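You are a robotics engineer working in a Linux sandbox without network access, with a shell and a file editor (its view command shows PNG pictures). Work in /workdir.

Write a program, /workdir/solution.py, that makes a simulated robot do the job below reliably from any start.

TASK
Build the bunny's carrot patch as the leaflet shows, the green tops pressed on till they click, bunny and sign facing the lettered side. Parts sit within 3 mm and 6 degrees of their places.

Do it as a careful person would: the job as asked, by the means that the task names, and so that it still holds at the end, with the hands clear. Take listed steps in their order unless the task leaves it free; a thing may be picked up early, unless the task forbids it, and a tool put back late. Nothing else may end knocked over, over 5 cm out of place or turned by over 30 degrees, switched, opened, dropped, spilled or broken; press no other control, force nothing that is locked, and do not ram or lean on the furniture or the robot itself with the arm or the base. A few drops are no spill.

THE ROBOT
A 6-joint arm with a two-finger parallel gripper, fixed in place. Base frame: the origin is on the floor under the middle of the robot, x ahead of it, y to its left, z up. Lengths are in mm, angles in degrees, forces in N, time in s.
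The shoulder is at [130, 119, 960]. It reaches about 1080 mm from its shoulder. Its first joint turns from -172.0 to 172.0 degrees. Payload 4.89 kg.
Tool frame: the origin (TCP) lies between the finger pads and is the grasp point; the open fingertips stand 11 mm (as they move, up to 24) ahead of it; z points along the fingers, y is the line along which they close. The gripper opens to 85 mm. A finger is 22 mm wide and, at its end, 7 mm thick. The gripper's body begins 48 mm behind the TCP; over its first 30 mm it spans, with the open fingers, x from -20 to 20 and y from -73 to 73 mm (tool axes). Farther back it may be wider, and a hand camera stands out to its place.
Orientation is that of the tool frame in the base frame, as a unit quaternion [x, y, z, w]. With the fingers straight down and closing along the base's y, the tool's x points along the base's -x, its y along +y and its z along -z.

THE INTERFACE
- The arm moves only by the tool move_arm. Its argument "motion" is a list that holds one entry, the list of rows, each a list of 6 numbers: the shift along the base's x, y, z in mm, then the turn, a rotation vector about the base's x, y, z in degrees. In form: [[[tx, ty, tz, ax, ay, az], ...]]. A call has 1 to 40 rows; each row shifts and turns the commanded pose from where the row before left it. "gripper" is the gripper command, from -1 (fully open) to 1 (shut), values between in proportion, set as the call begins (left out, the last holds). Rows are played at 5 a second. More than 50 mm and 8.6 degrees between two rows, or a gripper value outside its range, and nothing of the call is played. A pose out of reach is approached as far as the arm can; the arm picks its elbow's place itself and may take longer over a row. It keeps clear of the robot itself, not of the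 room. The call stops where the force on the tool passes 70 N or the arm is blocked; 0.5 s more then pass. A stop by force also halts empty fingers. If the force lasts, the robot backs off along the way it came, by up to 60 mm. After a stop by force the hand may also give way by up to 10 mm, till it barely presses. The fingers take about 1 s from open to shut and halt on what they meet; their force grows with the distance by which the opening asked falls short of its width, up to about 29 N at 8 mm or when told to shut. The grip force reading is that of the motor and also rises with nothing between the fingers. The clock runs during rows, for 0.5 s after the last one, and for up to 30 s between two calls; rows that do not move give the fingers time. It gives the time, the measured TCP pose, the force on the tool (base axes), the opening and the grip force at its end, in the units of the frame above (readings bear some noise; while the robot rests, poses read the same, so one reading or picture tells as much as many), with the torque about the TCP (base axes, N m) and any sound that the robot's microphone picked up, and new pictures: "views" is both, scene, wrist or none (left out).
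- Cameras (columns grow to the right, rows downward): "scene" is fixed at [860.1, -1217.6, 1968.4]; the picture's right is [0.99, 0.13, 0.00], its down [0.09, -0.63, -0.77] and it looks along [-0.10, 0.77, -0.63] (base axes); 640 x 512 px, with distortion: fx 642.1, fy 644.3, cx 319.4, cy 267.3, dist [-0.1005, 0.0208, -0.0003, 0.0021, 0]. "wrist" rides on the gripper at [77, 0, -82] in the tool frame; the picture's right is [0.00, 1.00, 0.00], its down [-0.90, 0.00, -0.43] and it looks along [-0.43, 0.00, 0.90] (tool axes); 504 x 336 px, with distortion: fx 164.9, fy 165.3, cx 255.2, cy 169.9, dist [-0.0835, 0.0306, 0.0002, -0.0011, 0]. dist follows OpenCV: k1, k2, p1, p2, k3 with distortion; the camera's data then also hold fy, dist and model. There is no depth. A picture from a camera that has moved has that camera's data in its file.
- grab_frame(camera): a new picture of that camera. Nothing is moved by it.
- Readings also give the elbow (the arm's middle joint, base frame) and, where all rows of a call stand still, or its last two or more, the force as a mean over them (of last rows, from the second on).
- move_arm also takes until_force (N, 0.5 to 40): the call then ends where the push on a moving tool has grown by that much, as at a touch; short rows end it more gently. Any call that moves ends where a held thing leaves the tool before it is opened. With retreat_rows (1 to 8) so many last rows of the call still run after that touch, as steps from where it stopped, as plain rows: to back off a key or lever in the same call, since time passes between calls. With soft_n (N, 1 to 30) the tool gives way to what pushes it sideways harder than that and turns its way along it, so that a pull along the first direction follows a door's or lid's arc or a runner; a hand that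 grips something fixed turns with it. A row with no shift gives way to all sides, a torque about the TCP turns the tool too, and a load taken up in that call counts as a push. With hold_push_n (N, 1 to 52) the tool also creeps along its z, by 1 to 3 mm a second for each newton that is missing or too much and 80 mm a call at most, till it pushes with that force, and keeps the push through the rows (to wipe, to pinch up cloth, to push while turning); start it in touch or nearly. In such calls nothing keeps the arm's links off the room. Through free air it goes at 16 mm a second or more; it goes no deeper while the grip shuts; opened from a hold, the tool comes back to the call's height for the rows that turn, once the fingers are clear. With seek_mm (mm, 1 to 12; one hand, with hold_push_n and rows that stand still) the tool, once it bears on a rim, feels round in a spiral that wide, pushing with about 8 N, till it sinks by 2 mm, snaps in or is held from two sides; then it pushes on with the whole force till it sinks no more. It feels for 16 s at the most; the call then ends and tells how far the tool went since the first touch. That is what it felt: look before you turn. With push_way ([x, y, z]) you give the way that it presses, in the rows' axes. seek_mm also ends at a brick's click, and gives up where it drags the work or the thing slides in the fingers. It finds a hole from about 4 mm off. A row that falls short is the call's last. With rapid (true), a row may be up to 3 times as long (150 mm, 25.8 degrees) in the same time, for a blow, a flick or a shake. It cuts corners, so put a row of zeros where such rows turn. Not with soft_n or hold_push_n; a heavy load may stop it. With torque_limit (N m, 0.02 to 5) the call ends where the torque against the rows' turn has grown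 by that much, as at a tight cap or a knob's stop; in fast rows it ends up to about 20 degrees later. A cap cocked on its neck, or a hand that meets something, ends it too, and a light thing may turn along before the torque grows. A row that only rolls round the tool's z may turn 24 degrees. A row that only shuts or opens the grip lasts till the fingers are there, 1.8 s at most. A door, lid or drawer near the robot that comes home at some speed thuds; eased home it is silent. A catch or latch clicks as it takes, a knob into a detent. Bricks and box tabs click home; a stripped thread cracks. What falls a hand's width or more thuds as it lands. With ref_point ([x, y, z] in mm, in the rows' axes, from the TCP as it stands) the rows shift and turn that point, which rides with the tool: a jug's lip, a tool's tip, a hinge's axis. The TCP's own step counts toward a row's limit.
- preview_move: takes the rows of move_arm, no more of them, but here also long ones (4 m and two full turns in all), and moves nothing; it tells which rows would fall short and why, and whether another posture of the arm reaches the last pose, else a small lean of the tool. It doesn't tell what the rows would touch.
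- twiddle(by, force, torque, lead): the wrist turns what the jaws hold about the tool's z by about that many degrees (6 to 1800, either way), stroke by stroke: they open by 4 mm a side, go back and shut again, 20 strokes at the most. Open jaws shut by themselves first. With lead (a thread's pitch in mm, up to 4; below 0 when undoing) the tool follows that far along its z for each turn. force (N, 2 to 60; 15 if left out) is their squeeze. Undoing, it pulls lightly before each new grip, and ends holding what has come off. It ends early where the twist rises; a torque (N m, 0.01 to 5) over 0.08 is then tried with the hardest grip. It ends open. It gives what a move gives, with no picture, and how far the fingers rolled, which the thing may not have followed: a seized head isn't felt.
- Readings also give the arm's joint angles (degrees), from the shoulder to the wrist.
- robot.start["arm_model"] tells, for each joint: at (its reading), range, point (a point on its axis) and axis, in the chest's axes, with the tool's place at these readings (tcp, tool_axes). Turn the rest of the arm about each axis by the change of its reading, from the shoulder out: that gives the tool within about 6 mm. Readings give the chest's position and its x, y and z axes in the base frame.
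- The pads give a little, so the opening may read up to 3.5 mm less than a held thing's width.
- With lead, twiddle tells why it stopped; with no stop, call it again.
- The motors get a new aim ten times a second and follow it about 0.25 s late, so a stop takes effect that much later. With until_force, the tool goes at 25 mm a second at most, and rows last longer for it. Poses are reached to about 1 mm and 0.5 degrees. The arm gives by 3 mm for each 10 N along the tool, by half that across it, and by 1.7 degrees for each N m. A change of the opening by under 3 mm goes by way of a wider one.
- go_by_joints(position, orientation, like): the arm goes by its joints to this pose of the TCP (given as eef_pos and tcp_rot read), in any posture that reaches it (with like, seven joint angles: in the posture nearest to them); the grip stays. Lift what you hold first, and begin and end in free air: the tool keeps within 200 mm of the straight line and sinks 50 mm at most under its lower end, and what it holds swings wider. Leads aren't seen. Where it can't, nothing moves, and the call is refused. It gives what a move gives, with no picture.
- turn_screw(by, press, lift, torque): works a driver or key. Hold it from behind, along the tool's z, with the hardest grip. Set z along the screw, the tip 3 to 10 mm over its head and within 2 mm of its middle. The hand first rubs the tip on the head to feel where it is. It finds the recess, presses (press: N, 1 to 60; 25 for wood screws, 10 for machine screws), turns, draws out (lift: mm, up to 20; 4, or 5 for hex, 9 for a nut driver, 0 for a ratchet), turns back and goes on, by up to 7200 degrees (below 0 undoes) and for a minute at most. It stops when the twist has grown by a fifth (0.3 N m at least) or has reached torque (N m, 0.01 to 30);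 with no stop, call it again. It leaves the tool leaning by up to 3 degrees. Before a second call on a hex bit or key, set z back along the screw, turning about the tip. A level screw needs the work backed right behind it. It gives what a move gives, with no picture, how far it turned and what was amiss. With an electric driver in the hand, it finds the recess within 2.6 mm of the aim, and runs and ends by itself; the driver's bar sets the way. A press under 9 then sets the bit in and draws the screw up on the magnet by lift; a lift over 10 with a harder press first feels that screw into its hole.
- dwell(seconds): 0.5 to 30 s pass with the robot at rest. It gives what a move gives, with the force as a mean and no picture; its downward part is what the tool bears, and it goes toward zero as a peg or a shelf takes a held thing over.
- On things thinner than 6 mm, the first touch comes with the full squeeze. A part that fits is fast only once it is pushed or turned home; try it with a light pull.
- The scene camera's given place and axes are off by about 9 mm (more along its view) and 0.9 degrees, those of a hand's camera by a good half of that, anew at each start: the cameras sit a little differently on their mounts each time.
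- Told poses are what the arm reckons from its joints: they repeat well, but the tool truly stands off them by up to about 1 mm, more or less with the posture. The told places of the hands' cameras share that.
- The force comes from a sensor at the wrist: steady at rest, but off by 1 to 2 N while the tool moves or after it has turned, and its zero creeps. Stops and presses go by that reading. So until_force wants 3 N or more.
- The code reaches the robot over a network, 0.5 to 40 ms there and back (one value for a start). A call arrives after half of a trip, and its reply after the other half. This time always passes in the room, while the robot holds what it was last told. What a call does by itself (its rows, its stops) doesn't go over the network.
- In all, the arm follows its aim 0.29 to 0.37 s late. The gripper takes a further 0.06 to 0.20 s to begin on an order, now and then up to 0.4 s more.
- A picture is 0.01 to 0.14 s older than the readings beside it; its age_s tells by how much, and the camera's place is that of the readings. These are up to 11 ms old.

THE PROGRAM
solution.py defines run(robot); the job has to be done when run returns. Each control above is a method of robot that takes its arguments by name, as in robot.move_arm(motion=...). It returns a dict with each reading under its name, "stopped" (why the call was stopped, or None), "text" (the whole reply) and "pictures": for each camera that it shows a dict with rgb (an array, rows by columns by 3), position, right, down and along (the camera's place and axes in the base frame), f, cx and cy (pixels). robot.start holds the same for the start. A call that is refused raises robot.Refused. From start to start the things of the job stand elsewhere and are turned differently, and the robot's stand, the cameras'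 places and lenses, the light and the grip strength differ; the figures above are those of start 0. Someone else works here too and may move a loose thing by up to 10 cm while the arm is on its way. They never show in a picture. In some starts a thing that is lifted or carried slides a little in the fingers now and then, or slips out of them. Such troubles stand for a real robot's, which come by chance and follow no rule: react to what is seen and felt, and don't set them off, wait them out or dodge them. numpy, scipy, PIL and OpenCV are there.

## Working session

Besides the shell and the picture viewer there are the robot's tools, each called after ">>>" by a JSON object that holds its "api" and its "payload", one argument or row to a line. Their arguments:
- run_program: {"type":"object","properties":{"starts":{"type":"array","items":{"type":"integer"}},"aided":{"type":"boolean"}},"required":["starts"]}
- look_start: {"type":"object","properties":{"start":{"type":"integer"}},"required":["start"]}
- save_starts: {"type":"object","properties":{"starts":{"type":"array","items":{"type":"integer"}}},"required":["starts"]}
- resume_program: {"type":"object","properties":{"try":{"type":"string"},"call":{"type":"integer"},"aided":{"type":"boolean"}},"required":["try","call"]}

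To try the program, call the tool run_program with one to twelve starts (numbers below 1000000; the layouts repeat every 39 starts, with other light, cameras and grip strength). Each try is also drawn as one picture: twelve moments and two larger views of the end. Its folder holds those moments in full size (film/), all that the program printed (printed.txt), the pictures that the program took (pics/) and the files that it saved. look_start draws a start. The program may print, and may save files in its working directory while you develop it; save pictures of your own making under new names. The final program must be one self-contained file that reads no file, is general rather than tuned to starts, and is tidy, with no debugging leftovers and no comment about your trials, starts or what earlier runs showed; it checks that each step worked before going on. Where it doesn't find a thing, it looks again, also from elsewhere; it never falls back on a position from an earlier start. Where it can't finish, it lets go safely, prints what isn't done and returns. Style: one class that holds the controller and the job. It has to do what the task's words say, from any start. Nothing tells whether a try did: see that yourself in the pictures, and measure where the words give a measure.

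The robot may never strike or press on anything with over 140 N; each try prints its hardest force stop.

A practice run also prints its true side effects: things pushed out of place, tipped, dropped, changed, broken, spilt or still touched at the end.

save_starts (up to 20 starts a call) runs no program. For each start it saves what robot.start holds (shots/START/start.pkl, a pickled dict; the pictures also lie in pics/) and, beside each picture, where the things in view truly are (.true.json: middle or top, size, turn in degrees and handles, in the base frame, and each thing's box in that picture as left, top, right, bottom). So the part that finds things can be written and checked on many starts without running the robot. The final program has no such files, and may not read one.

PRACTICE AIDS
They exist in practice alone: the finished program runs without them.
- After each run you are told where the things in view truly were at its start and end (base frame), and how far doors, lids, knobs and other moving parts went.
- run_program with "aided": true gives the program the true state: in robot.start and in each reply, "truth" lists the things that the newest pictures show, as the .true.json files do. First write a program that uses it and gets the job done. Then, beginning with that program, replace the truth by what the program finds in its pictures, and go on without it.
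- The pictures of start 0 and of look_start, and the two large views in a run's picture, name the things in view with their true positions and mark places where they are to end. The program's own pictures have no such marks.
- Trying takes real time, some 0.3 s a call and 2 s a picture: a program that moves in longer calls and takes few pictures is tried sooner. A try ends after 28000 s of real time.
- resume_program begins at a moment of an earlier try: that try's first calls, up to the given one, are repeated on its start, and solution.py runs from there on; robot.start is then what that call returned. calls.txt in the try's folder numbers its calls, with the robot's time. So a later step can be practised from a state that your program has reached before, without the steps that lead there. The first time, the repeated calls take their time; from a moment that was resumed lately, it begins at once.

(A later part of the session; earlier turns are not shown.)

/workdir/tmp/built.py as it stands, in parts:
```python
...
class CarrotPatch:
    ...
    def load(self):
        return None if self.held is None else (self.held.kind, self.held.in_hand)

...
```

```bash
cd /workdir; cat src/40_arm.py src/50_survey.py
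```

```text
    # ------------------------------------------------------------------ the arm

    @staticmethod
    def joints_for(tool):
        """Turn, shoulder, elbow, pitch, side lean and roll for a tool pose, and the reach to spare."""
        axis = tool[:3, 2]
        wrist = tool[:3, 3] - HAND * axis - SHOULDER
        turn = np.arctan2(wrist[1], wrist[0]) - np.arcsin(OFFSET / max(np.hypot(*wrist[:2]), OFFSET))
        out, left = np.array([np.cos(turn), np.sin(turn), 0]), np.array([-np.sin(turn), np.cos(turn), 0])
        back = np.cross(left, axis)
        back /= np.linalg.norm(back)
        u, v = (wrist + WRIST * back) @ out, wrist[2] + WRIST * back[2]
        span = np.hypot(u, v)
        elbow = np.arccos(np.clip((span ** 2 - UPPER_ARM ** 2 - FOREARM ** 2) / (2 * UPPER_ARM * FOREARM), -1, 1))
        shoulder = np.arctan2(v, u) + np.arctan2(FOREARM * np.sin(elbow), UPPER_ARM + FOREARM * np.cos(elbow))
        roll = np.arctan2(np.cross(back, tool[:3, 0]) @ axis, back @ tool[:3, 0])
        angles = turn, shoulder, elbow, np.arctan2(axis @ out, -axis[2]), np.arcsin(axis @ left), roll
        return np.degrees(angles), UPPER_ARM + FOREARM - span

    @staticmethod
    def arm_at(joints):
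        """The tool pose at these joints, and points along the wrist and forearm."""
        turn, shoulder, elbow, pitch, side, roll = np.radians(joints)
        out, left = np.array([np.cos(turn), np.sin(turn), 0]), np.array([-np.sin(turn), np.cos(turn), 0])
        up = np.array([0, 0, 1.0])
        knee = SHOULDER + UPPER_ARM * (np.cos(shoulder) * out + np.sin(shoulder) * up)
        end = knee + FOREARM * (np.cos(shoulder - elbow) * out + np.sin(shoulder - elbow) * up)
        axis = np.cos(side) * (np.sin(pitch) * out - np.cos(pitch) * up) + np.sin(side) * left
        back = -np.cos(pitch) * out - np.sin(pitch) * up
        wrist = end + OFFSET * left - WRIST * back
        across = np.cos(roll) * back + np.sin(roll) * np.cross(axis, back)
        tool = np.eye(4)
        tool[:3] = np.c_[across, np.cross(axis, across), axis, wrist + HAND * axis]
        links = [end + part * (knee - end) for part in (0.1, 0.2, 0.3)]
        links += [end + part * left for part in (-25, 15, 55, 95, OFFSET)]
        links += [wrist + part * back for part in (0, 50, 125)] + [wrist + part * axis for part in (-25, 40, 75)]
        return tool, np.array(links)

    def reachable(self, tool, spare=SPARE_REACH):
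        joints, room = self.joints_for(tool)
        return room >= spare and abs(joints[5]) < ROLL_LIMIT and abs(joints[4]) < 55 and joints[2] < 160

    def hand_spheres(self, width):
        """Spheres (x, y, z, radius) in the tool frame that cover the hand and its camera."""
        y, tip = width / 2, self.finger_tip(width)
        spheres = [(80, 0, -98, 28), (50, 0, -115, 25), (0, 0, -68, 22), (0, 0, -100, 39), (0, 0, -130, 40)]
        for side in (-1, 1):
            outline = ((y, tip), (y + 7.5, tip), (y + 11, tip - 6), (y + 14, tip - 13), (y + 14, tip - 22),
                       (y + 15, tip - 32), (y, tip - 12), (y, tip - 25))
            spheres += [(x, side * u, z, 0) for u, z in outline for x in (-11, -5.5, 0, 5.5, 11)]
            for part in np.linspace(0, 1, 4):
                spheres.append((0, side * (y + 20 + part * (40 - y)), (tip - 52) * (1 - part) - 75 * part, 15))
                spheres += [(x, side * (y + 8 + part * (8 - y)), (tip - 47) * (1 - part) - 75 * part, 10)
                            for x in (-10, 10)]
        return np.array(spheres, float)

    def clearance(self, tools, width, load=None, skip=()):
        """The least gap between the arm, with its load (kind, pose in the hand), and all known things."""
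        spheres = self.hand_spheres(width)
        spheres[:, 3] += np.clip(-0.08 * spheres[:, 2] - 2, 0, None)
        points, radii = [], []
        for tool in tools:
            links = self.arm_at(self.joints_for(tool)[0])[1]
            points += [self.apply(tool, spheres[:, :3]), links]
            radii += [spheres[:, 3], np.full(len(links), LINK_RADIUS)]
        points, radii = np.vstack(points), np.concatenate(radii)
        gap = np.min(points[:, 2] - radii) - self.table
        if load is not None:
            edges = self.shapes[load[0]].edges
            body = np.vstack([self.apply(tool @ load[1], edges[::len(edges) // 120 + 1, :3]) for tool in tools])
            points, radii = np.vstack([points, body]), np.r_[radii, np.zeros(len(body))]
        return min(gap, self.gap_to_things(points, radii, skip))

    def gap_to_things(self, points, radii, skip=()):
        gap = 60.0
        for thing in self.things:
            if thing.in_hand is None and thing not in skip:
                for frame, half, corner in self.shapes[thing.kind].blocks:
                    frame = thing.pose @ frame
                    q = np.abs((points - frame[:3, 3]) @ frame[:3, :3]) - half
                    flat = np.hypot(np.maximum(q[:, 0], 0), np.maximum(q[:, 1], 0)) - corner
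                    gap = min(gap, np.min(np.hypot(np.maximum(flat, 0), np.maximum(q[:, 2], 0)) - radii))
        return gap

    def within_reach(self, tool):
        """The pose, drawn in towards the base as far as the arm's length asks."""
        tool = tool.copy()
        inward = np.r_[SHOULDER[:2] - tool[:2, 3], 0]
        for _ in range(4):
            lack = SPARE_REACH + 0.5 - self.joints_for(tool)[1]
            if lack > 0:
                tool[:3, 3] += 1.1 * lack * inward / np.linalg.norm(inward)
        return tool

    def column(self, tool, load=None):
        """Poses from this one straight up, till hand and load are above all the parts."""
        points = self.hand_spheres(40)
        lowest = np.min(self.apply(tool, points[:, :3])[:, 2] - points[:, 3])
        if load is not None:
            lowest = min(lowest, self.apply(tool @ load[1], self.shapes[load[0]].edges[:, :3])[:, 2].min())
        rise = max(self.table + ABOVE_PARTS - lowest, 0.0)
        steps = [z for z in (0, 6, 12, 20, 30, 42, 56, 72, 90, 110, 135) if z < rise - 1] + [rise]
        return [self.within_reach(self.pose(z=z) @ tool) for z in steps]

    def sweep(self, stops):
        """Tool poses one row apart along which the joints run evenly from stop to stop."""
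        poses = []
        for start, goal in zip(stops, stops[1:]):
            first, last = self.joints_for(start)[0], self.joints_for(goal)[0]
            fine = [self.arm_at(first + part * (last - first))[0] for part in np.linspace(0, 1, 9)]
            steps = np.array([self.row(a, b) for a, b in zip(fine, fine[1:])])
            size = np.maximum(np.linalg.norm(steps[:, :3], axis=1) / ROW_SHIFT,
                              np.linalg.norm(steps[:, 3:], axis=1) / ROW_TURN)
            count = int(np.ceil(1.05 * 8 * size.max() + 1e-6))
            poses += [self.arm_at(first + k / count * (last - first))[0] for k in range(1, count)] + [goal]
        return poses

    def route(self, start, goal, width, load=None):
        """A free way between two poses above the parts; a higher and nearer one if need be."""
        wanted = min(25.0, self.clearance([start, goal], width, load) - 1.0)
        best, best_gap = None, 2.0
        detours = [()] + [((rise, draw),) for rise, draw in ((30, 0), (40, 60), (90, 60), (120, 140), (200, 220))]
        for detour in detours:
            stops = [start]
            for rise, draw in detour:
                for tool in (start, goal):
                    inward = SHOULDER[:2] - tool[:2, 3]
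                    radius = np.linalg.norm(inward)
                    shift = inward / radius * np.clip(radius - 380, 0, draw)
                    stops.append(self.within_reach(self.pose(*shift, rise) @ tool))
            poses = self.sweep(stops + [goal])
            gap = self.clearance(poses, width, load)
            if gap >= wanted:
                return poses
            if gap > best_gap:
                best, best_gap = poses, gap
        return best

    # ------------------------------------------------------------------ moving

    def tool(self):
        tool = np.eye(4)
        tool[:3, :3] = Rotation.from_quat(self.reply['tcp_rot']).as_matrix()
        tool[:3, 3] = self.reply['eef_pos']
        return tool

    def load(self):
        return None if self.held is None else (self.held.kind, self.held.in_hand)

    @staticmethod
    def row(start, goal):
        turn = Rotation.from_matrix(goal[:3, :3] @ start[:3, :3].T).as_rotvec(degrees=True)
        return np.r_[goal[:3, 3] - start[:3, 3], turn]

    def play(self, rows, **options):
        self.reply = self.robot.move_arm(motion=[[[float(v) for v in row] for row in rows]], **options)
        return self.reply['stopped']

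    def follow(self, poses, step=ROW_SHIFT, **options):
        """Moves through the poses. Gives the reason if the arm stopped on the way."""
        poses = list(poses)
        while poses:
            rows, last = [], self.tool()
            while poses and len(rows) < 39:
                row = self.row(last, poses[0])
                count = int(max(1, np.ceil(np.linalg.norm(row[:3]) / step), np.ceil(np.linalg.norm(row[3:]) / ROW_TURN)))
                taken = min(count, 39 - len(rows))
                rows += [row / count] * taken
                if taken == count:
                    last = poses.pop(0)
            if self.play(rows + [np.zeros(6)], **options):
                return self.reply['stopped']
        return None

    def settle(self, goal):
        """Takes out what is left between the measured pose and the goal."""
        for _ in range(3):
            row = self.row(self.tool(), goal)
            if np.linalg.norm(row[:3]) < 0.25 and np.linalg.norm(row[3:]) < 0.1:
                break
            self.follow([goal])

    def way_to(self, goal):
        """Poses that lead up from here and above the parts to a pose that is above them too."""
        way_up = self.column(self.tool(), self.load())
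        poses = self.route(way_up[-1], goal, self.reply['width'], self.load())
        return None if poses is None else self.thinned(way_up[1:]) + poses

    def travel(self, goal):
        poses = self.way_to(goal)
        if poses is None:
            raise Trouble('there is no free way for the arm')
        if self.follow(poses):
            raise Trouble('the arm stopped on its way: ' + str(self.reply['stopped']))

    @staticmethod
    def thinned(poses):
        return poses[::-1][::2][::-1]

    def set_width(self, width):
        self.play([np.zeros(6)], gripper=float(np.clip(1 - 2 * width / 85, -1, 1)))

    def look(self):
        return self.make_view(self.robot.grab_frame(camera='wrist'))

    # ------------------------------------------------------------------ the survey

    def new_thing(self, kind, pose=np.eye(4), holder=None):
        thing = Record(kind=kind, pose=pose.copy(), holder=holder, in_hand=None, done=False)
        self.things.append(thing)
        return thing

    def forget(self, thing):
        self.things = [other for other in self.things if other is not thing and other.holder is not thing]

    def bearing(self, point):
        return float(np.degrees(np.arctan2(point[1] - SHOULDER[1], point[0] - SHOULDER[0])))

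    def view_from_above(self, bearing, radius):
        self.travel(self.pose(SHOULDER[0], 0, self.table + 360, bearing) @ self.twist((radius, 0, 0), (0, -12, 0)) @ DOWN)
        return self.look()

    def viewpoint(self, target, heading, slope, distance):
        """A tool pose above the parts whose camera sees the target along a heading, sloped from upright."""
        tool = self.pose(*target, heading) @ self.twist(turn=(0, 15 - slope, 0)) @ DOWN
        sight = np.array([-np.sin(np.radians(15)), 0, np.cos(np.radians(15))])
        tool = tool @ self.pose(*(-distance * sight - self.mount[:3, 3]))
        return self.column(self.within_reach(tool), self.load())[-1]

    def view_of(self, target, headings, slope=15.0, distance=270.0):
        """A picture of the target along the first heading that the arm can take, if any."""
        for heading in headings:
            for farther in (0, 50, 110):
                tool = self.viewpoint(target, heading, slope, distance + farther)
                if self.reachable(tool) and self.clearance([tool], self.reply['width'], self.load()) > 22:
                    if self.way_to(tool) is not None:
                        self.travel(tool)
                        return self.look()
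        return None

    def fit(self, views, thing, spread, pivot=np.eye(4)):
        """Coarse search and least squares on the thing's edges, round its estimate."""
        self.align(views, thing, spread, pivot, 600)
        return self.refine(views, thing, spread, pivot)

    def nearest(self, views, thing, count):
        """The views that show the thing largest."""
        points = self.apply(thing.pose, self.shapes[thing.kind].probes[0][2])
        sizes = [self.in_sight(view, points, [thing] + self.riders(thing)).mean() /
                 np.linalg.norm(self.eye(view)[:3, 3] - points[0]) for view in views]
        return [views[k] for k in np.argsort(sizes)[::-1][:count]]

    def locate(self, views, thing, centre, radius, yaws, count=3, screens=(), least=0.3):
        """Finds a thing that stands on the table: by its colours first, then by its edges."""
        before, best, best_merit = thing.pose, None, 0.0
        reach = self.shapes[thing.kind].high[0]
        spread = (4, 4, 0, 0, 0, 0 if thing.kind == 'carrot' else float(np.clip(250 / reach, 2, 14)))
        for score, pose in self.candidates(views, thing, centre, radius, [self.pose(z=self.table)], yaws, count, screens):
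            self.shift(thing, pose)
            if score < least or self.overlaps(thing):
                continue
            near = self.nearest(views, thing, 3)
            support = self.fit(near, thing, spread).support
            masks = [self.open_area(view, ()) for view in near]
            riding = [self.colour_score(near, masks, self.shapes[rider.kind].probes, rider.pose[None])[0]
                      for rider in self.riders(thing)]
            merit = score + support + (3 * np.mean(riding) if riding else 0)
            if support > 0.35 and merit > best_merit:
                best, best_merit = thing.pose, merit
        self.shift(thing, before if best is None else best)
        return best is not None

    def overlaps(self, thing):
        """Whether the thing's foot would lie inside another thing."""
        foot = self.apply(thing.pose, [(0, 0, 10)])
        return self.gap_to_things(foot, np.zeros(1), [thing] + self.riders(thing)) < 3

    def find_bed_and_leaflet(self):
        """Looks over the table from high up, from more places till both show."""
        tool = self.tool()
        self.follow([self.pose(z=max(0.0, self.table + 330 - tool[2, 3])) @ tool])
        bearings = (35, 0, -35) if self.bearing(tool[:3, 3]) > 0 else (-35, 0, 35)
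        for extra, radius in ((bearings, 470), ((15, -18, -55), 530), ((-80, 65), 470)):
            self.overview += [self.view_from_above(bearing, radius) for bearing in extra]
            self.learn_green(self.overview)
            self.things = []
            for kind, yaws in (('bed', range(0, 180, 12)), ('leaflet', range(-168, 0, 6))):
                screens, thing = list(self.things), self.new_thing(kind)
                found = self.candidates(self.overview, thing, (450, 0), 750, [self.pose(z=self.table)], yaws, 4, screens)
                if not found or found[0][0] < 0.55:
                    break
                thing.pose = found[0][1]
            else:
                self.bed, self.leaflet = self.things
                return
        raise Trouble('the bed or the leaflet is not to be seen')

    def calibrate(self):
        """Finds the hand camera's true mount, and the bed, from views all round the bed."""
        bed, views, poses = self.bed, [], []
        middle = self.apply(bed.pose, (0, 0, BED_TOP))
        for turn, slope in ((-140, 15), (-70, 35), (0, 45), (0, 0), (70, 35), (140, 15)):
            headings = self.bearing(middle) + turn * np.array([1, 0.8, 0.6])
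            views.append(self.view_of(middle, headings, slope, 250))
        views = [view for view in views if view is not None]
        if len(views) < 3:
            raise Trouble('the bed can not be seen from enough sides')
        self.solve_mount(views)
        self.overview += views

    def solve_mount(self, views):
        bed, corners = self.bed, self.box(-100, 100, -66, 66, 0, POST_TOP)
        for reach in (16, 5):
            start, seen = bed.pose, []
            for view in views:
                bed.pose = start
                self.align([view], bed, (reach, reach, reach, 0, 0, reach / 4), tries=3000)
                support = self.fit([view], bed, (3, 3, 3, 1, 1, 1)).support
                seen.append((view, support, self.apply(np.linalg.inv(self.eye(view)) @ bed.pose, corners)))
            off = self.untwist(np.linalg.inv(self.told_mount) @ self.mount)

            def misses(x):
                mount, pose = self.mount @ self.twist(x[:3], x[3:6]), start @ self.pose(*x[6:])
                gaps = [support ** 2 * (self.apply(view.tool @ mount, points) - self.apply(pose, corners))
                        for view, support, points in seen]
                return np.r_[np.ravel(gaps), (off + x[:6]) / MOUNT_SPREAD, (pose[2, 3] - TABLE) / 4]

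            x = least_squares(misses, np.zeros(10), loss='soft_l1', f_scale=0.7).x
            self.mount, bed.pose = self.mount @ self.twist(x[:3], x[3:6]), start @ self.pose(*x[6:])
            if self.hole_darkness(views, bed.pose @ self.pose(yaw=180)) > self.hole_darkness(views, bed.pose):
                bed.pose = bed.pose @ self.pose(yaw=180)
        for _ in range(3):
            fit = self.refine(views, bed, (2, 2, 2, 0, 0, 1), mount_spread=MOUNT_SPREAD, reaches=(2, 1.5, 1.2, 1.2))
        if fit.support < 0.5:
            raise Trouble('the pictures of the bed do not agree')
        self.table = bed.pose[2, 3]
        self.leaflet.pose[2, 3] = self.table

    def hole_darkness(self, views, pose):
        """How much darker the bed's holes are than their mirror places; the three round ones are in front."""
        holes = np.array([(x + u, y + v, BED_TOP) for x, y in CARROT_HOLES + (BUNNY_HOLE,)
                          for u, v in ((0, 0), (6, 0), (-6, 0), (0, 6), (0, -6))])
        return -np.mean([self.sample(view.log, self.project(view, self.apply(pose, holes))) for view in views])

    def find_holders(self):
        """Finds the two holders with the parts in them, and places the leaflet more exactly."""
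        self.fit(self.nearest(self.overview, self.leaflet, 4), self.leaflet, (16, 16, 0, 0, 0, 3))
        self.rack, self.tray = self.new_thing('rack'), self.new_thing('tray')
        for y, length in RACK_SLOTS:
            self.new_thing('long fence' if length > 150 else 'short fence', self.pose(0, y, HOLDER_FLOOR), self.rack)
        for x, y in TRAY_PEGS:
            self.new_thing('top', self.pose(x, y, TRAY_TOP), self.tray)
        self.new_thing('sign', self.pose(*TRAY_SIGN, HOLDER_FLOOR), self.tray)
        for holder in (self.tray, self.rack):
            for bearing in (None, -55, 55, -20, 20):
                if bearing is not None:
                    self.overview.append(self.view_from_above(bearing, 560))
                if self.locate(self.overview, holder, (450, 0), 750, range(0, 360, 12), 4):
                    break
            else:
                raise Trouble('a parts holder is not to be seen')

    def find_loose_parts(self):
        """Finds the carrots and the bunny, which stand anywhere round the bed and the holders."""
        missing, middle = ['carrot'] * 3 + ['bunny'], self.tray.pose[:3, 3]
        bearing = self.bearing(middle)
        rounds = ((((-90, 120), 0), ((130, 90), 30), ((130, -130), -30), ((-70, -170), 0)),
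                  (((0, 0), 90), ((0, 0), -90), ((220, 0), 0), ((0, 300), 0)), (((0, 520), 0), ((0, -300), 40)))
        for places in rounds:
            for (x, y), turn in places:
                target = self.apply(self.pose(*middle, bearing), (x, y, 40))
                view = self.view_of(target, bearing + np.array([turn, 0, -40, 40]), 15, 300)
                self.overview += [view] if view is not None else []
            for kind in list(missing):
                screens, thing = list(self.things), self.new_thing(kind)
                yaws = (0,) if kind == 'carrot' else range(0, 180, 20)
                if self.locate(self.overview, thing, self.bed.pose[:3, 3], 800, yaws, 4, screens):
                    missing.remove(kind)
                else:
                    self.forget(thing)
            if not missing:
                return
        raise Trouble('not to be seen: ' + ', '.join(missing))
```

```bash
cd /workdir; cat tmp/dev.py tmp/mk.sh tmp/tails/dbg.py tmp/tails/survey.py tmp/t10.py tmp/t15.py; ls runs shots | head -80
```

```text
import sys,glob,pickle,types,numpy as np,cv2
sys.path.insert(0,'/workdir/tmp')
from truth import *
np.set_printoptions(precision=2,suppress=True,linewidth=170)
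src=''.join(open(f).read() for f in sorted(glob.glob('/workdir/src/*.py')))
open('/workdir/tmp/built.py','w').write(src)
import built as M
from built import *
def make(s): return CarrotPatch(types.SimpleNamespace(start=start(s)))
def thing(kind,pose,in_hand=None): return Record(kind=kind,pose=pose,in_hand=in_hand,holder=None,done=False)
def shots(run):
    f=open(f"/workdir/runs/{run}/shots.pkl","rb"); out=[]
    while True:
        try: o=pickle.load(f)
        except EOFError: return out
        if isinstance(o,list): return o
        out.append(o)
def overlay(j,view,things,k=3,gain=1.3,hand=False,crop=None):
    im=cv2.resize(np.clip(view.rgb[...,::-1]*gain,0,255).astype(np.uint8),None,fx=k,fy=k,interpolation=cv2.INTER_CUBIC)
    allp=[]
    if hand:
        for b in j.finger_solids(view.width):
            h=b.hull
            for f,c in enumerate(h.simplices):
                for q,o in enumerate(h.neighbors[f]):
                    if h.equations[f,:3]@h.equations[o,:3]<0.999:
                        a,c2=h.points[np.delete(c,q)]
                        for u in j.project(view,j.apply(view.tool,np.linspace(a,c2,30))):
                            cv2.circle(im,(int((u[0]+.5)*k),int((u[1]+.5)*k)),0,(255,200,0),-1)
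    for t in things:
        e=j.visible_edges(view,t)
        if not len(e): continue
        _,uv,n,_,_=j.edge_geometry(view,t,e); m,s=j.find_edges(view,uv,n,e[:,12:15],1.2); allp.append(uv)
        for u,a,b in zip(uv,m,s):
            cv2.circle(im,(int((u[0]+.5)*k),int((u[1]+.5)*k)),1 if k>2 else 0,(0,255,0) if abs(a)<.7 and b>.3 else (0,0,255),-1)
    if crop:
        c=(np.vstack(allp).min(0)+np.vstack(allp).max(0))/2*k if allp else np.array(im.shape[1::-1])/2
        x0=int(np.clip(c[0]-crop[0]/2,0,im.shape[1]-crop[0])); y0=int(np.clip(c[1]-crop[1]/2,0,im.shape[0]-crop[1]))
        im=im[y0:y0+crop[1],x0:x0+crop[0]]
    return cv2.rotate(im,cv2.ROTATE_180) if view.on_hand else im
def tile(ims,n,path='/workdir/tmp/a.png'):
    ims=list(ims)
    while len(ims)%n: ims.append(ims[0]*0)
    cv2.imwrite(path,np.vstack([np.hstack(ims[i:i+n]) for i in range(0,len(ims),n)]))

def restore(j,o):
    st=o['state']; j.mount=st['mount']; j.table=st['table']; j.green=st['green']; j.reply=o
    j.things=[Record(**t) for t in st['things']]
    for t in j.things:
        t.pose=t.pose.copy()
        if t.holder is not None: t.holder=j.things[t.holder]
        if t.kind in('bed','rack','tray','leaflet'): setattr(j,t.kind,t)
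    j.held=next((t for t in j.things if t.in_hand is not None),None)
def load(run):
    S=shots(run); s=int(run.split('start')[1].split('_')[0])
    j=make(s%39); o=S[0]; d=o['pictures']['wrist']
    return j,S
#!/bin/bash
# usage: mk.sh [tail]  -> builds solution.py
cd /workdir; cat src/*.py > solution.py; [ -n "$1" ] && cat tmp/tails/$1.py >> solution.py; python3 -m py_compile solution.py && wc -l solution.py

import pickle,time,traceback
KIND={'garden bed':'bed','short picket fence':'short fence','long picket fence':'long fence','wooden carrot':'carrot','wooden bunny':'bunny','carrot sign':'sign','carrot top':'top','parts holder':'tray','fence holder':'rack','leaflet':'leaflet'}
np.set_printoptions(precision=2,suppress=True,linewidth=200)
class Dbg(CarrotPatch):
    def __init__(s,robot):
        s.logf=open('log.txt','w'); s.nshot=0; s.truth={}; s.ncall=0; s.t0=time.time(); s.shotf=open('shots.pkl','wb'); s.depth=0
        super().__init__(robot)
    def log(s,*a): print(f'[{time.time()-s.t0:4.0f} c{s.ncall}]','  '*s.depth,*a,file=s.logf,flush=True)
    def state(s):
        ix={id(t):k for k,t in enumerate(s.things)}
        return dict(mount=s.mount.copy(),table=s.table,green=s.green,things=[{**t.__dict__,'pose':t.pose.copy(),'holder':ix.get(id(t.holder))} for t in s.things])
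    def look(s):
        o=s.robot.grab_frame(camera='wrist'); s.ncall+=1
        if 'truth' in o: s.truth=o['truth']
        pickle.dump({**s.reply,**o,'state':s.state(),'call':s.ncall},s.shotf); s.shotf.flush()
        v=s.make_view(o); v.n=s.nshot; s.nshot+=1; s.log('shot',v.n); return v
    def play(s,rows,**k):
        r=super().play(rows,**k); s.ncall+=1; o=s.reply
        extra={a:b for a,b in o.items() if a not in('stopped','text','clock','eef_pos','tcp_rot','wrist_force','wrist_torque','width','grip_force','joint angles','elbow','chest position','chest axes','pictures','truth','mean force') and not a.startswith('joints allow')}
        s.log('move',len(rows),k,'->',o['eef_pos'],'F',o['wrist_force'],'w',o['width'],o['grip_force'],r or '',extra or ''); return r
    def vs_truth(s,t,pose=None):
        pose=t.pose if pose is None else pose
        c=s.apply(pose,(0,0,s.shapes[t.kind].high[2]/2)); T=[x for x in s.truth if KIND.get(x['name'])==t.kind]
        if not T: return ''
        x=min(T,key=lambda x:np.linalg.norm(np.array(x['centre'])-c))
        return f"vs truth {(c-x['centre']).round(1)} yaw {s.wrap(s.yaw_of(pose)-x['yaw']):.1f} tilt {s.tilt_of(pose):.1f}/{x['tilt']}"
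    def fit(s,views,t,*a,**k):
        before=(t.pose if t.in_hand is None else t.in_hand).copy()
        r=super().fit(views,t,*a,**k); after=t.pose if t.in_hand is None else t.in_hand
        s.log('fit',t.kind,'(held)'*(t.in_hand is not None),[getattr(v,'n',-1) for v in views],f'sup {r.support:.2f} amt {r.amount:.0f} d',s.untwist(np.linalg.inv(before)@after).round(1),s.vs_truth(t,s.pose_in(views[0],t))); return r
def traced(name):
    f=getattr(CarrotPatch,name)
    def g(s,*a,**k):
        s.log('>',name,*[getattr(x,'kind','') for x in a if hasattr(x,'kind')]); s.depth+=1
        try:
            r=f(s,*a,**k)
            if isinstance(r,(bool,str,float,np.bool_)): s.log('=',r)
            return r
        except Trouble as e: s.log('! TROUBLE',e); raise
        finally: s.depth-=1
    setattr(Dbg,name,g)
for name in 'find_bed_and_leaflet calibrate find_holders find_loose_parts locate install fetch seat refind check_seat find_front press_on recover stand_down release check_all watch'.split():
    if hasattr(CarrotPatch,name): traced(name)

import pickle,time,traceback
KIND={'garden bed':'bed','short picket fence':'short fence','long picket fence':'long fence','wooden carrot':'carrot','wooden bunny':'bunny','carrot sign':'sign','carrot top':'top','parts holder':'tray','fence holder':'rack','leaflet':'leaflet'}
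np.set_printoptions(precision=2,suppress=True,linewidth=200)
class Dbg(CarrotPatch):
    def __init__(s,robot):
        s.logf=open('log.txt','w'); s.nshot=0; s.truth={}; s.ncall=0; s.t0=time.time(); s.shotf=open('shots.pkl','wb'); s.depth=0
        super().__init__(robot)
    def log(s,*a): print(f'[{time.time()-s.t0:4.0f} c{s.ncall}]','  '*s.depth,*a,file=s.logf,flush=True)
    def state(s):
        ix={id(t):k for k,t in enumerate(s.things)}
        return dict(mount=s.mount.copy(),table=s.table,green=s.green,things=[{**t.__dict__,'pose':t.pose.copy(),'holder':ix.get(id(t.holder))} for t in s.things])
    def look(s):
        o=s.robot.grab_frame(camera='wrist'); s.ncall+=1
        if 'truth' in o: s.truth=o['truth']
        pickle.dump({**s.reply,**o,'state':s.state(),'call':s.ncall},s.shotf); s.shotf.flush()
        v=s.make_view(o); v.n=s.nshot; s.nshot+=1; s.log('shot',v.n); return v
    def play(s,rows,**k):
        r=super().play(rows,**k); s.ncall+=1; o=s.reply
        extra={a:b for a,b in o.items() if a not in('stopped','text','clock','eef_pos','tcp_rot','wrist_force','wrist_torque','width','grip_force','joint angles','elbow','chest position','chest axes','pictures','truth','mean force') and not a.startswith('joints allow')}
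        s.log('move',len(rows),k,'->',o['eef_pos'],'F',o['wrist_force'],'w',o['width'],o['grip_force'],r or '',extra or ''); return r
    def vs_truth(s,t,pose=None):
        pose=t.pose if pose is None else pose
        c=s.apply(pose,(0,0,s.shapes[t.kind].high[2]/2)); T=[x for x in s.truth if KIND.get(x['name'])==t.kind]
        if not T: return ''
        x=min(T,key=lambda x:np.linalg.norm(np.array(x['centre'])-c))
        return f"vs truth {(c-x['centre']).round(1)} yaw {s.wrap(s.yaw_of(pose)-x['yaw']):.1f} tilt {s.tilt_of(pose):.1f}/{x['tilt']}"
    def fit(s,views,t,*a,**k):
        before=(t.pose if t.in_hand is None else t.in_hand).copy()
        r=super().fit(views,t,*a,**k); after=t.pose if t.in_hand is None else t.in_hand
        s.log('fit',t.kind,'(held)'*(t.in_hand is not None),[getattr(v,'n',-1) for v in views],f'sup {r.support:.2f} amt {r.amount:.0f} d',s.untwist(np.linalg.inv(before)@after).round(1),s.vs_truth(t,s.pose_in(views[0],t))); return r
def traced(name):
    f=getattr(CarrotPatch,name)
    def g(s,*a,**k):
        s.log('>',name,*[getattr(x,'kind','') for x in a if hasattr(x,'kind')]); s.depth+=1
        try:
            r=f(s,*a,**k)
            if isinstance(r,(bool,str,float,np.bool_)): s.log('=',r)
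            return r
        except Trouble as e: s.log('! TROUBLE',e); raise
        finally: s.depth-=1
    setattr(Dbg,name,g)
for name in 'find_bed_and_leaflet calibrate find_holders find_loose_parts locate install fetch seat refind check_seat find_front press_on recover stand_down release check_all watch'.split():
    if hasattr(CarrotPatch,name): traced(name)
def run(robot):
    j=Dbg(robot)
    try:
        j.find_bed_and_leaflet(); j.calibrate(); j.log('mount',j.untwist(np.linalg.inv(j.told_mount)@j.mount),j.table); j.find_holders(); j.find_loose_parts()
    except Exception: j.log(traceback.format_exc())
    j.look()
from dev import *
SV=(0,1,6,9,10,12,17,21,22,24,31,37)
KIND={'garden bed':'bed','short picket fence':'short fence','long picket fence':'long fence','wooden carrot':'carrot','wooden bunny':'bunny','carrot sign':'sign','carrot top':'top','parts holder':'tray','fence holder':'rack','leaflet':'leaflet'}
def alltruth(s):
    seen={}
    for o in shots(f'007_start{s}'):
        for t in o['truth']: seen.setdefault((t['name'],tuple(t['centre'])),t)
    return [thing(KIND[t['name']],CarrotPatch.pose(*t['centre'][:2],t['foot_top_z'][0],t['yaw'])) for t in seen.values()]
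if __name__=='__main__':
    ims=[]
    for s in (0,10,24):
        for o in shots(f'007_start{s}')[1:]: ims.append(o['pictures']['wrist']['rgb'][::-1,::-1,::-1])
    tile(ims,4)
    for s in SV:
        T=alltruth(s); print(s,len(T),[(t.pose[:2,3],round(CarrotPatch.yaw_of(t.pose))) for t in T if t.kind=='leaflet'])
from dev import *
j,S=load('008_start21'); restore(j,S[-1]); print('as run:',j.leaflet.pose[:2,3],j.yaw_of(j.leaflet.pose)); V=[j.make_view(o) for o in S[:3]]; j.things=[]
t=j.new_thing('leaflet'); print([(round(sc,2),p[:2,3].round(),round(j.yaw_of(p))) for sc,p in j.candidates(V,t,(450,0),750,[j.pose(z=740)],range(0,360,12),4,())])
for run in ('008_start10','008_start24','008_start37'):
    j,S=load(run); restore(j,S[-1]); V=[j.make_view(o) for o in S[:-1]]
    for kind in ('bunny','sign'):
        t=[t for t in j.things if t.kind==kind][0]; line=''
        for k,v in enumerate(V):
            e=j.apply(np.linalg.inv(t.pose),j.eye(v)[:3,3])-(0,0,80); d=np.linalg.norm(e); c=e[1]/d
            if abs(c)<.3 or d>480: continue
            y=np.sign(c)*(7.1 if kind=='bunny' else 4.1)
            if kind=='bunny': A,B=j.grid((-4,4),(y,),(42,48,54)),np.vstack([j.grid((-6,6),(y,),(20,72)),j.grid((-18,18),(y,),(50,))])
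            else: A,B=j.grid((-15,-9,-3,3,9,15),(y,),(109,112,118,121)),j.grid((-26,26),(y,),(108,115,122))
            A,B=j.apply(t.pose,A),j.apply(t.pose,B)
            if not j.in_sight(v,np.vstack([A,B]),[t]).all(): continue
            h=j.hues(v); line+=f'\n    {k} d{d:.0f} c{c:.2f} {j.sample(h,j.project(v,A)).mean(0)-j.sample(h,j.project(v,B)).mean(0)}'
        print(run,kind,round(j.yaw_of(t.pose)),[x['yaw'] for x in S[-1]['truth'] if kind in x['name']],line)
    r=j.rack; print(j.locate(V[:9],r,r.pose[:3,3],100,range(0,360,12),4),j.yaw_of(r.pose))
runs:
002_start1
004_start2
005_start5
006_start18
007_start0
007_start1
007_start10
007_start12
007_start17
007_start21
007_start22
007_start24
007_start31
007_start37
007_start6
007_start9
008_start10
008_start21
008_start24
008_start37

shots:
0
1
10
11
12
13
14
15
16
17
18
19
2
20
21
22
23
24
25
26
27
28
29
3
30
31
32
33
34
35
36
37
38
4
5
6
7
8
9
```

View /workdir/start0/pics/000_scene.png

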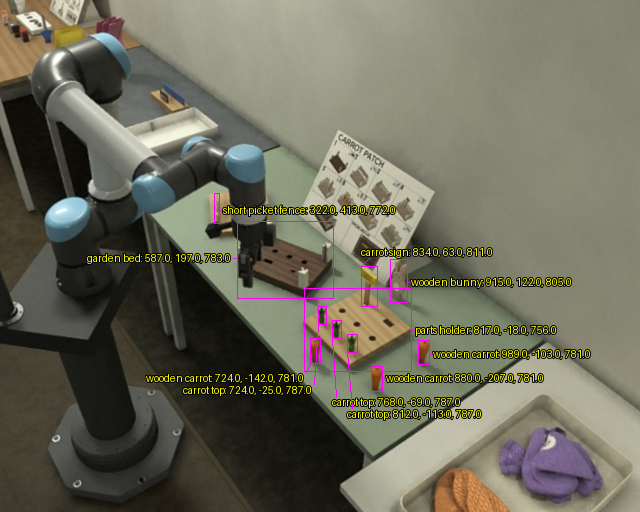

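```bash
cd /workdir; cat tmp/truth.py tmp/lay.py; ls shots/0 shots/0/pics; python3 -c "
import json,glob
for f in sorted(glob.glob('shots/0/pics/*.true.json')):
    d=json.load(open(f)); print(f,type(d)); 
    for t in (d if isinstance(d,list) else d.get('things',[]))[:4]: print(t)
"; head -c 2500 runs/006_start18/printed.txt; ls runs/006_start18; cat runs/006_start18/calls.txt | head -20
```

```text
import json,pickle,numpy as np
def truth(s):
    t=json.load(open(f'/workdir/shots/{s}/pics/000_scene.true.json'))['things']+json.load(open(f'/workdir/shots/{s}/pics/000_wrist.true.json'))['things']
    seen={}
    for x in t: seen.setdefault((x['name'],tuple(x['centre'])),x)
    return list(seen.values())
def start(s): return pickle.load(open(f'/workdir/shots/{s}/start.pkl','rb'))
from dev import *
ims=[]
col={'garden bed':(40,60,120),'parts holder':(80,180,220),'leaflet':(200,200,200),'wooden carrot':(0,100,255),'wooden bunny':(255,0,255),'carrot sign':(0,255,255),'carrot top':(0,200,0)}
for s in range(39):
    im=np.full((400,230,3),40,np.uint8)
    P=lambda x,y:(int((x-100)*.2),int(200-y*.2))
    cv2.circle(im,P(60,0),int(915*.2),(90,90,90))
    for t in truth(s):
        c=t['centre'];sx,sy=t['size'][:2];a=np.radians(t['yaw']);R=np.array([[np.cos(a),-np.sin(a)],[np.sin(a),np.cos(a)]])
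        q=np.array([[-sx,-sy],[sx,-sy],[sx,sy],[-sx,sy]])/2@R.T+c[:2]
        cv2.polylines(im,[np.array([P(*u) for u in q])],True,col.get(t['name'],(255,255,255)))
        if t['name'] in('garden bed','wooden bunny'): cv2.line(im,P(*c[:2]),P(*(c[:2]+R@[0,-90 if t['name']=='garden bed' else -40])),col[t['name']])
    st=start(s); cv2.circle(im,P(*st['eef_pos'][:2]),3,(255,255,0),-1)
    cv2.putText(im,str(s),(5,15),0,.5,(255,255,255))
    ims.append(im)
tile(ims,10)
for s in range(39):
    st=start(s); print(s,st['eef_pos'],st['tcp_rot'],st['pictures']['scene']['position'],[ (t['centre'][:2],t['yaw']) for t in truth(s) if t['name']=='leaflet'])
shots/0:
pics
start.pkl

shots/0/pics:
000_scene.json
000_scene.png
000_scene.true.json
000_wrist.json
000_wrist.png
000_wrist.true.json
shots/0/pics/000_scene.true.json <class 'dict'>
{'name': 'garden bed', 'centre': [587.0, 197.0, 783.0], 'size': [226.0, 158.0, 86.0], 'yaw': 159.0, 'tilt': 0, 'foot_top_z': [740.0, 826.0], 'box': [237, 221, 333, 298]}
{'name': 'short picket fence', 'centre': [322.0, 413.0, 772.0], 'size': [122.0, 6.0, 52.0], 'yaw': -71.0, 'tilt': 0, 'foot_top_z': [746.0, 798.0], 'box': [214, 193, 219, 223]}
{'name': 'long picket fence', 'centre': [417.0, 445.0, 772.0], 'size': [190.0, 6.0, 52.0], 'yaw': -71.0, 'tilt': 0, 'foot_top_z': [746.0, 798.0]}
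{'name': 'long picket fence', 'centre': [464.0, 461.0, 772.0], 'size': [190.0, 6.0, 52.0], 'yaw': -71.0, 'tilt': 0, 'foot_top_z': [746.0, 798.0]}
shots/0/pics/000_wrist.true.json <class 'dict'>
{'name': 'garden bed', 'centre': [587.0, 197.0, 783.0], 'size': [226.0, 158.0, 86.0], 'yaw': 159.0, 'tilt': 0, 'foot_top_z': [740.0, 826.0], 'box': [341, 55, 532, 200]}
{'name': 'short picket fence', 'centre': [322.0, 413.0, 772.0], 'size': [122.0, 6.0, 52.0], 'yaw': -71.0, 'tilt': 0, 'foot_top_z': [746.0, 798.0]}
{'name': 'long picket fence', 'centre': [417.0, 445.0, 772.0], 'size': [190.0, 6.0, 52.0], 'yaw': -71.0, 'tilt': 0, 'foot_top_z': [746.0, 798.0], 'box': [525, 50, 540, 59]}
{'name': 'long picket fence', 'centre': [464.0, 461.0, 772.0], 'size': [190.0, 6.0, 52.0], 'yaw': -71.0, 'tilt': 0, 'foot_top_z': [746.0, 798.0], 'box': [508, 79, 535, 90]}
go  [ 504. -286.  950.] [503.3, -286.3, 949.4] None [-1.3, -0.2, 2.8] [0.05, -0.21, 0.01] 85.2
go bed [ 504. -286.  900.] [504.3, -286.1, 900.5] None [-1.1, -0.3, 2.3] [0.07, -0.2, 0.0] 85.2
shot 0 bed
go  [ 504.3 -286.1  950. ] [504.3, -285.6, 950.2] None [-0.8, -0.5, 1.8] [0.11, -0.16, -0.01] 85.2
go  [ 525. -305.  950.] [525.3, -305.5, 949.3] None [0.1, 1.0, 0.6] [-0.15, 0.02, 0.0] 85.2
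go bed [ 525. -305.  900.] [524.5, -304.1, 901.0] None [0.1, 0.2, 0.8] [-0.04, 0.0, 0.01] 85.2
shot 1 bed
go  [ 524.5 -304.1  950. ] [524.4, -304.0, 949.7] None [0.3, 0.9, 0.3] [-0.13, 0.04, -0.01] 85.2
go  [ 506. -326.  950.] [506.3, -326.1, 949.6] None [2.4, 2.6, -1.2] [-0.4, 0.39, 0.0] 85.2
go bed [ 506. -326.  900.] [506.4, -326.1, 900.5] None [2.1, 0.8, -1.1] [-0.14, 0.34, 0.01] 85.2
shot 2 bed
go  [ 506.4 -326.1  950. ] [506.2, -325.7, 950.0] None [1.4, 0.6, -2.4] [-0.12, 0.25, -0.01] 85.2
go  [ 485. -307.  950.] [485.0, -307.1, 949.8] None [1.6, 1.1, -2.0] [-0.2, 0.28, -0.01] 85.2
go bed [ 485. -307.  900.] [484.6, -306.3, 900.0] None [2.3, 1.3, -1.7] [-0.24, 0.38, -0.01] 85.2
shot 3 bed
go  [ 484.6 -306.3  950. ] [484.2, -306.9, 949.9] None [2.7, 2.0, -2.0] [-0.35, 0.43, -0.02] 85.2
go  [ 484.2 -306.9  949.9] [484.6, -307.0, 950.0] None [2.1, 1.8, -1.4] [-0.29, 0.32, -0.01] 85.2
go  [ 470 -306  950] [470.6, -306.1, 950.2] None [0.7, -0.4, 0.1] [0.04, 0.1, 0.03] 85.2
go bed [ 470 -306  930] [469.4, -305.8, 929.9] None [0.4, -0.4, 1.1] [0.04, 0.1, 0.04] 85.2
shot 4 bed
go  [ 470 -306  950] [470.2, -305.6, 950.0] None [0.7, 0.3, -0.1] [-0.05, 0.11, -0.01] 85.2
go  [374.5  34.7 950. ] [374.0, 34.3, 949.9] None [0.9, -0.1, -0.4] [0.0, 0.13, -0.01] 85.2
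go short side [374.5  34.7 815. ] [374.5, 34.1, 814.8] None [0.7, 0.5, 0.3] [-0.08, 0.11, 0.0] 85.2
shot 5 short side
go  [374.5  34.1 950. ] [374.4, 34.2, 949.9] None [0.2, 0.7, -1.0] [-0.1, 0.04, -0.01] 85.2
go  [413.9  12.9 950. ] [414.6, 12.7, 950.3] None [1.1, 1.3, 0.0] [-0.21, 0.16, 0.0] 85.2
go short side [413.9  12.9 815. ] [413.1, 13.3, 815.0] None [1.3, 0.5, -0.1] [-0.09, 0.2, 0.01] 85.2
shot 6 short side
go  [413.1  13.3 950. ] [413.3, 13.3, 949.6] None [0.3, 0.5, -0.5] [-0.07, 0.05, -0.01] 85.2
go  [413.3  13.3 949.6] [413.6, 13.1, 949.6] None [2.1, 1.3, -1.5] [-0.24, 0.33, -0.02] 85.2
go  [540.5 -57.7 950. ] [540.3, -57.8, 950.2] None [2.1, 2.6, -2.1] [-0.44, 0.35, -0.01] 85.2
go long side [540.5 -57.7 815. ] [540.3, -57.7, 814.9] None [2.3, 1.8, -1.6] [-0.31, 0.38, 0.0] 85.2
shot 7 long side
go  [540.3 -57calls.txt
film
film.png
pics
printed.txt
shots.pkl
solution.py
1 3.4 s move_arm
2 4.9 s move_arm
3 6.3 s move_arm
4 9.7 s move_arm
5 11.2 s move_arm
6 12.6 s move_arm
7 16.1 s move_arm
8 17.5 s move_arm
9 18.9 s move_arm
10 22.4 s move_arm
11 23.8 s move_arm
12 25.2 s move_arm
13 28.7 s move_arm
14 32.1 s move_arm
15 33.3 s move_arm
16 35.0 s move_arm
17 37.6 s move_arm
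18 39.2 s move_arm
19 41.1 s move_arm
20 42.3 s move_arm
```

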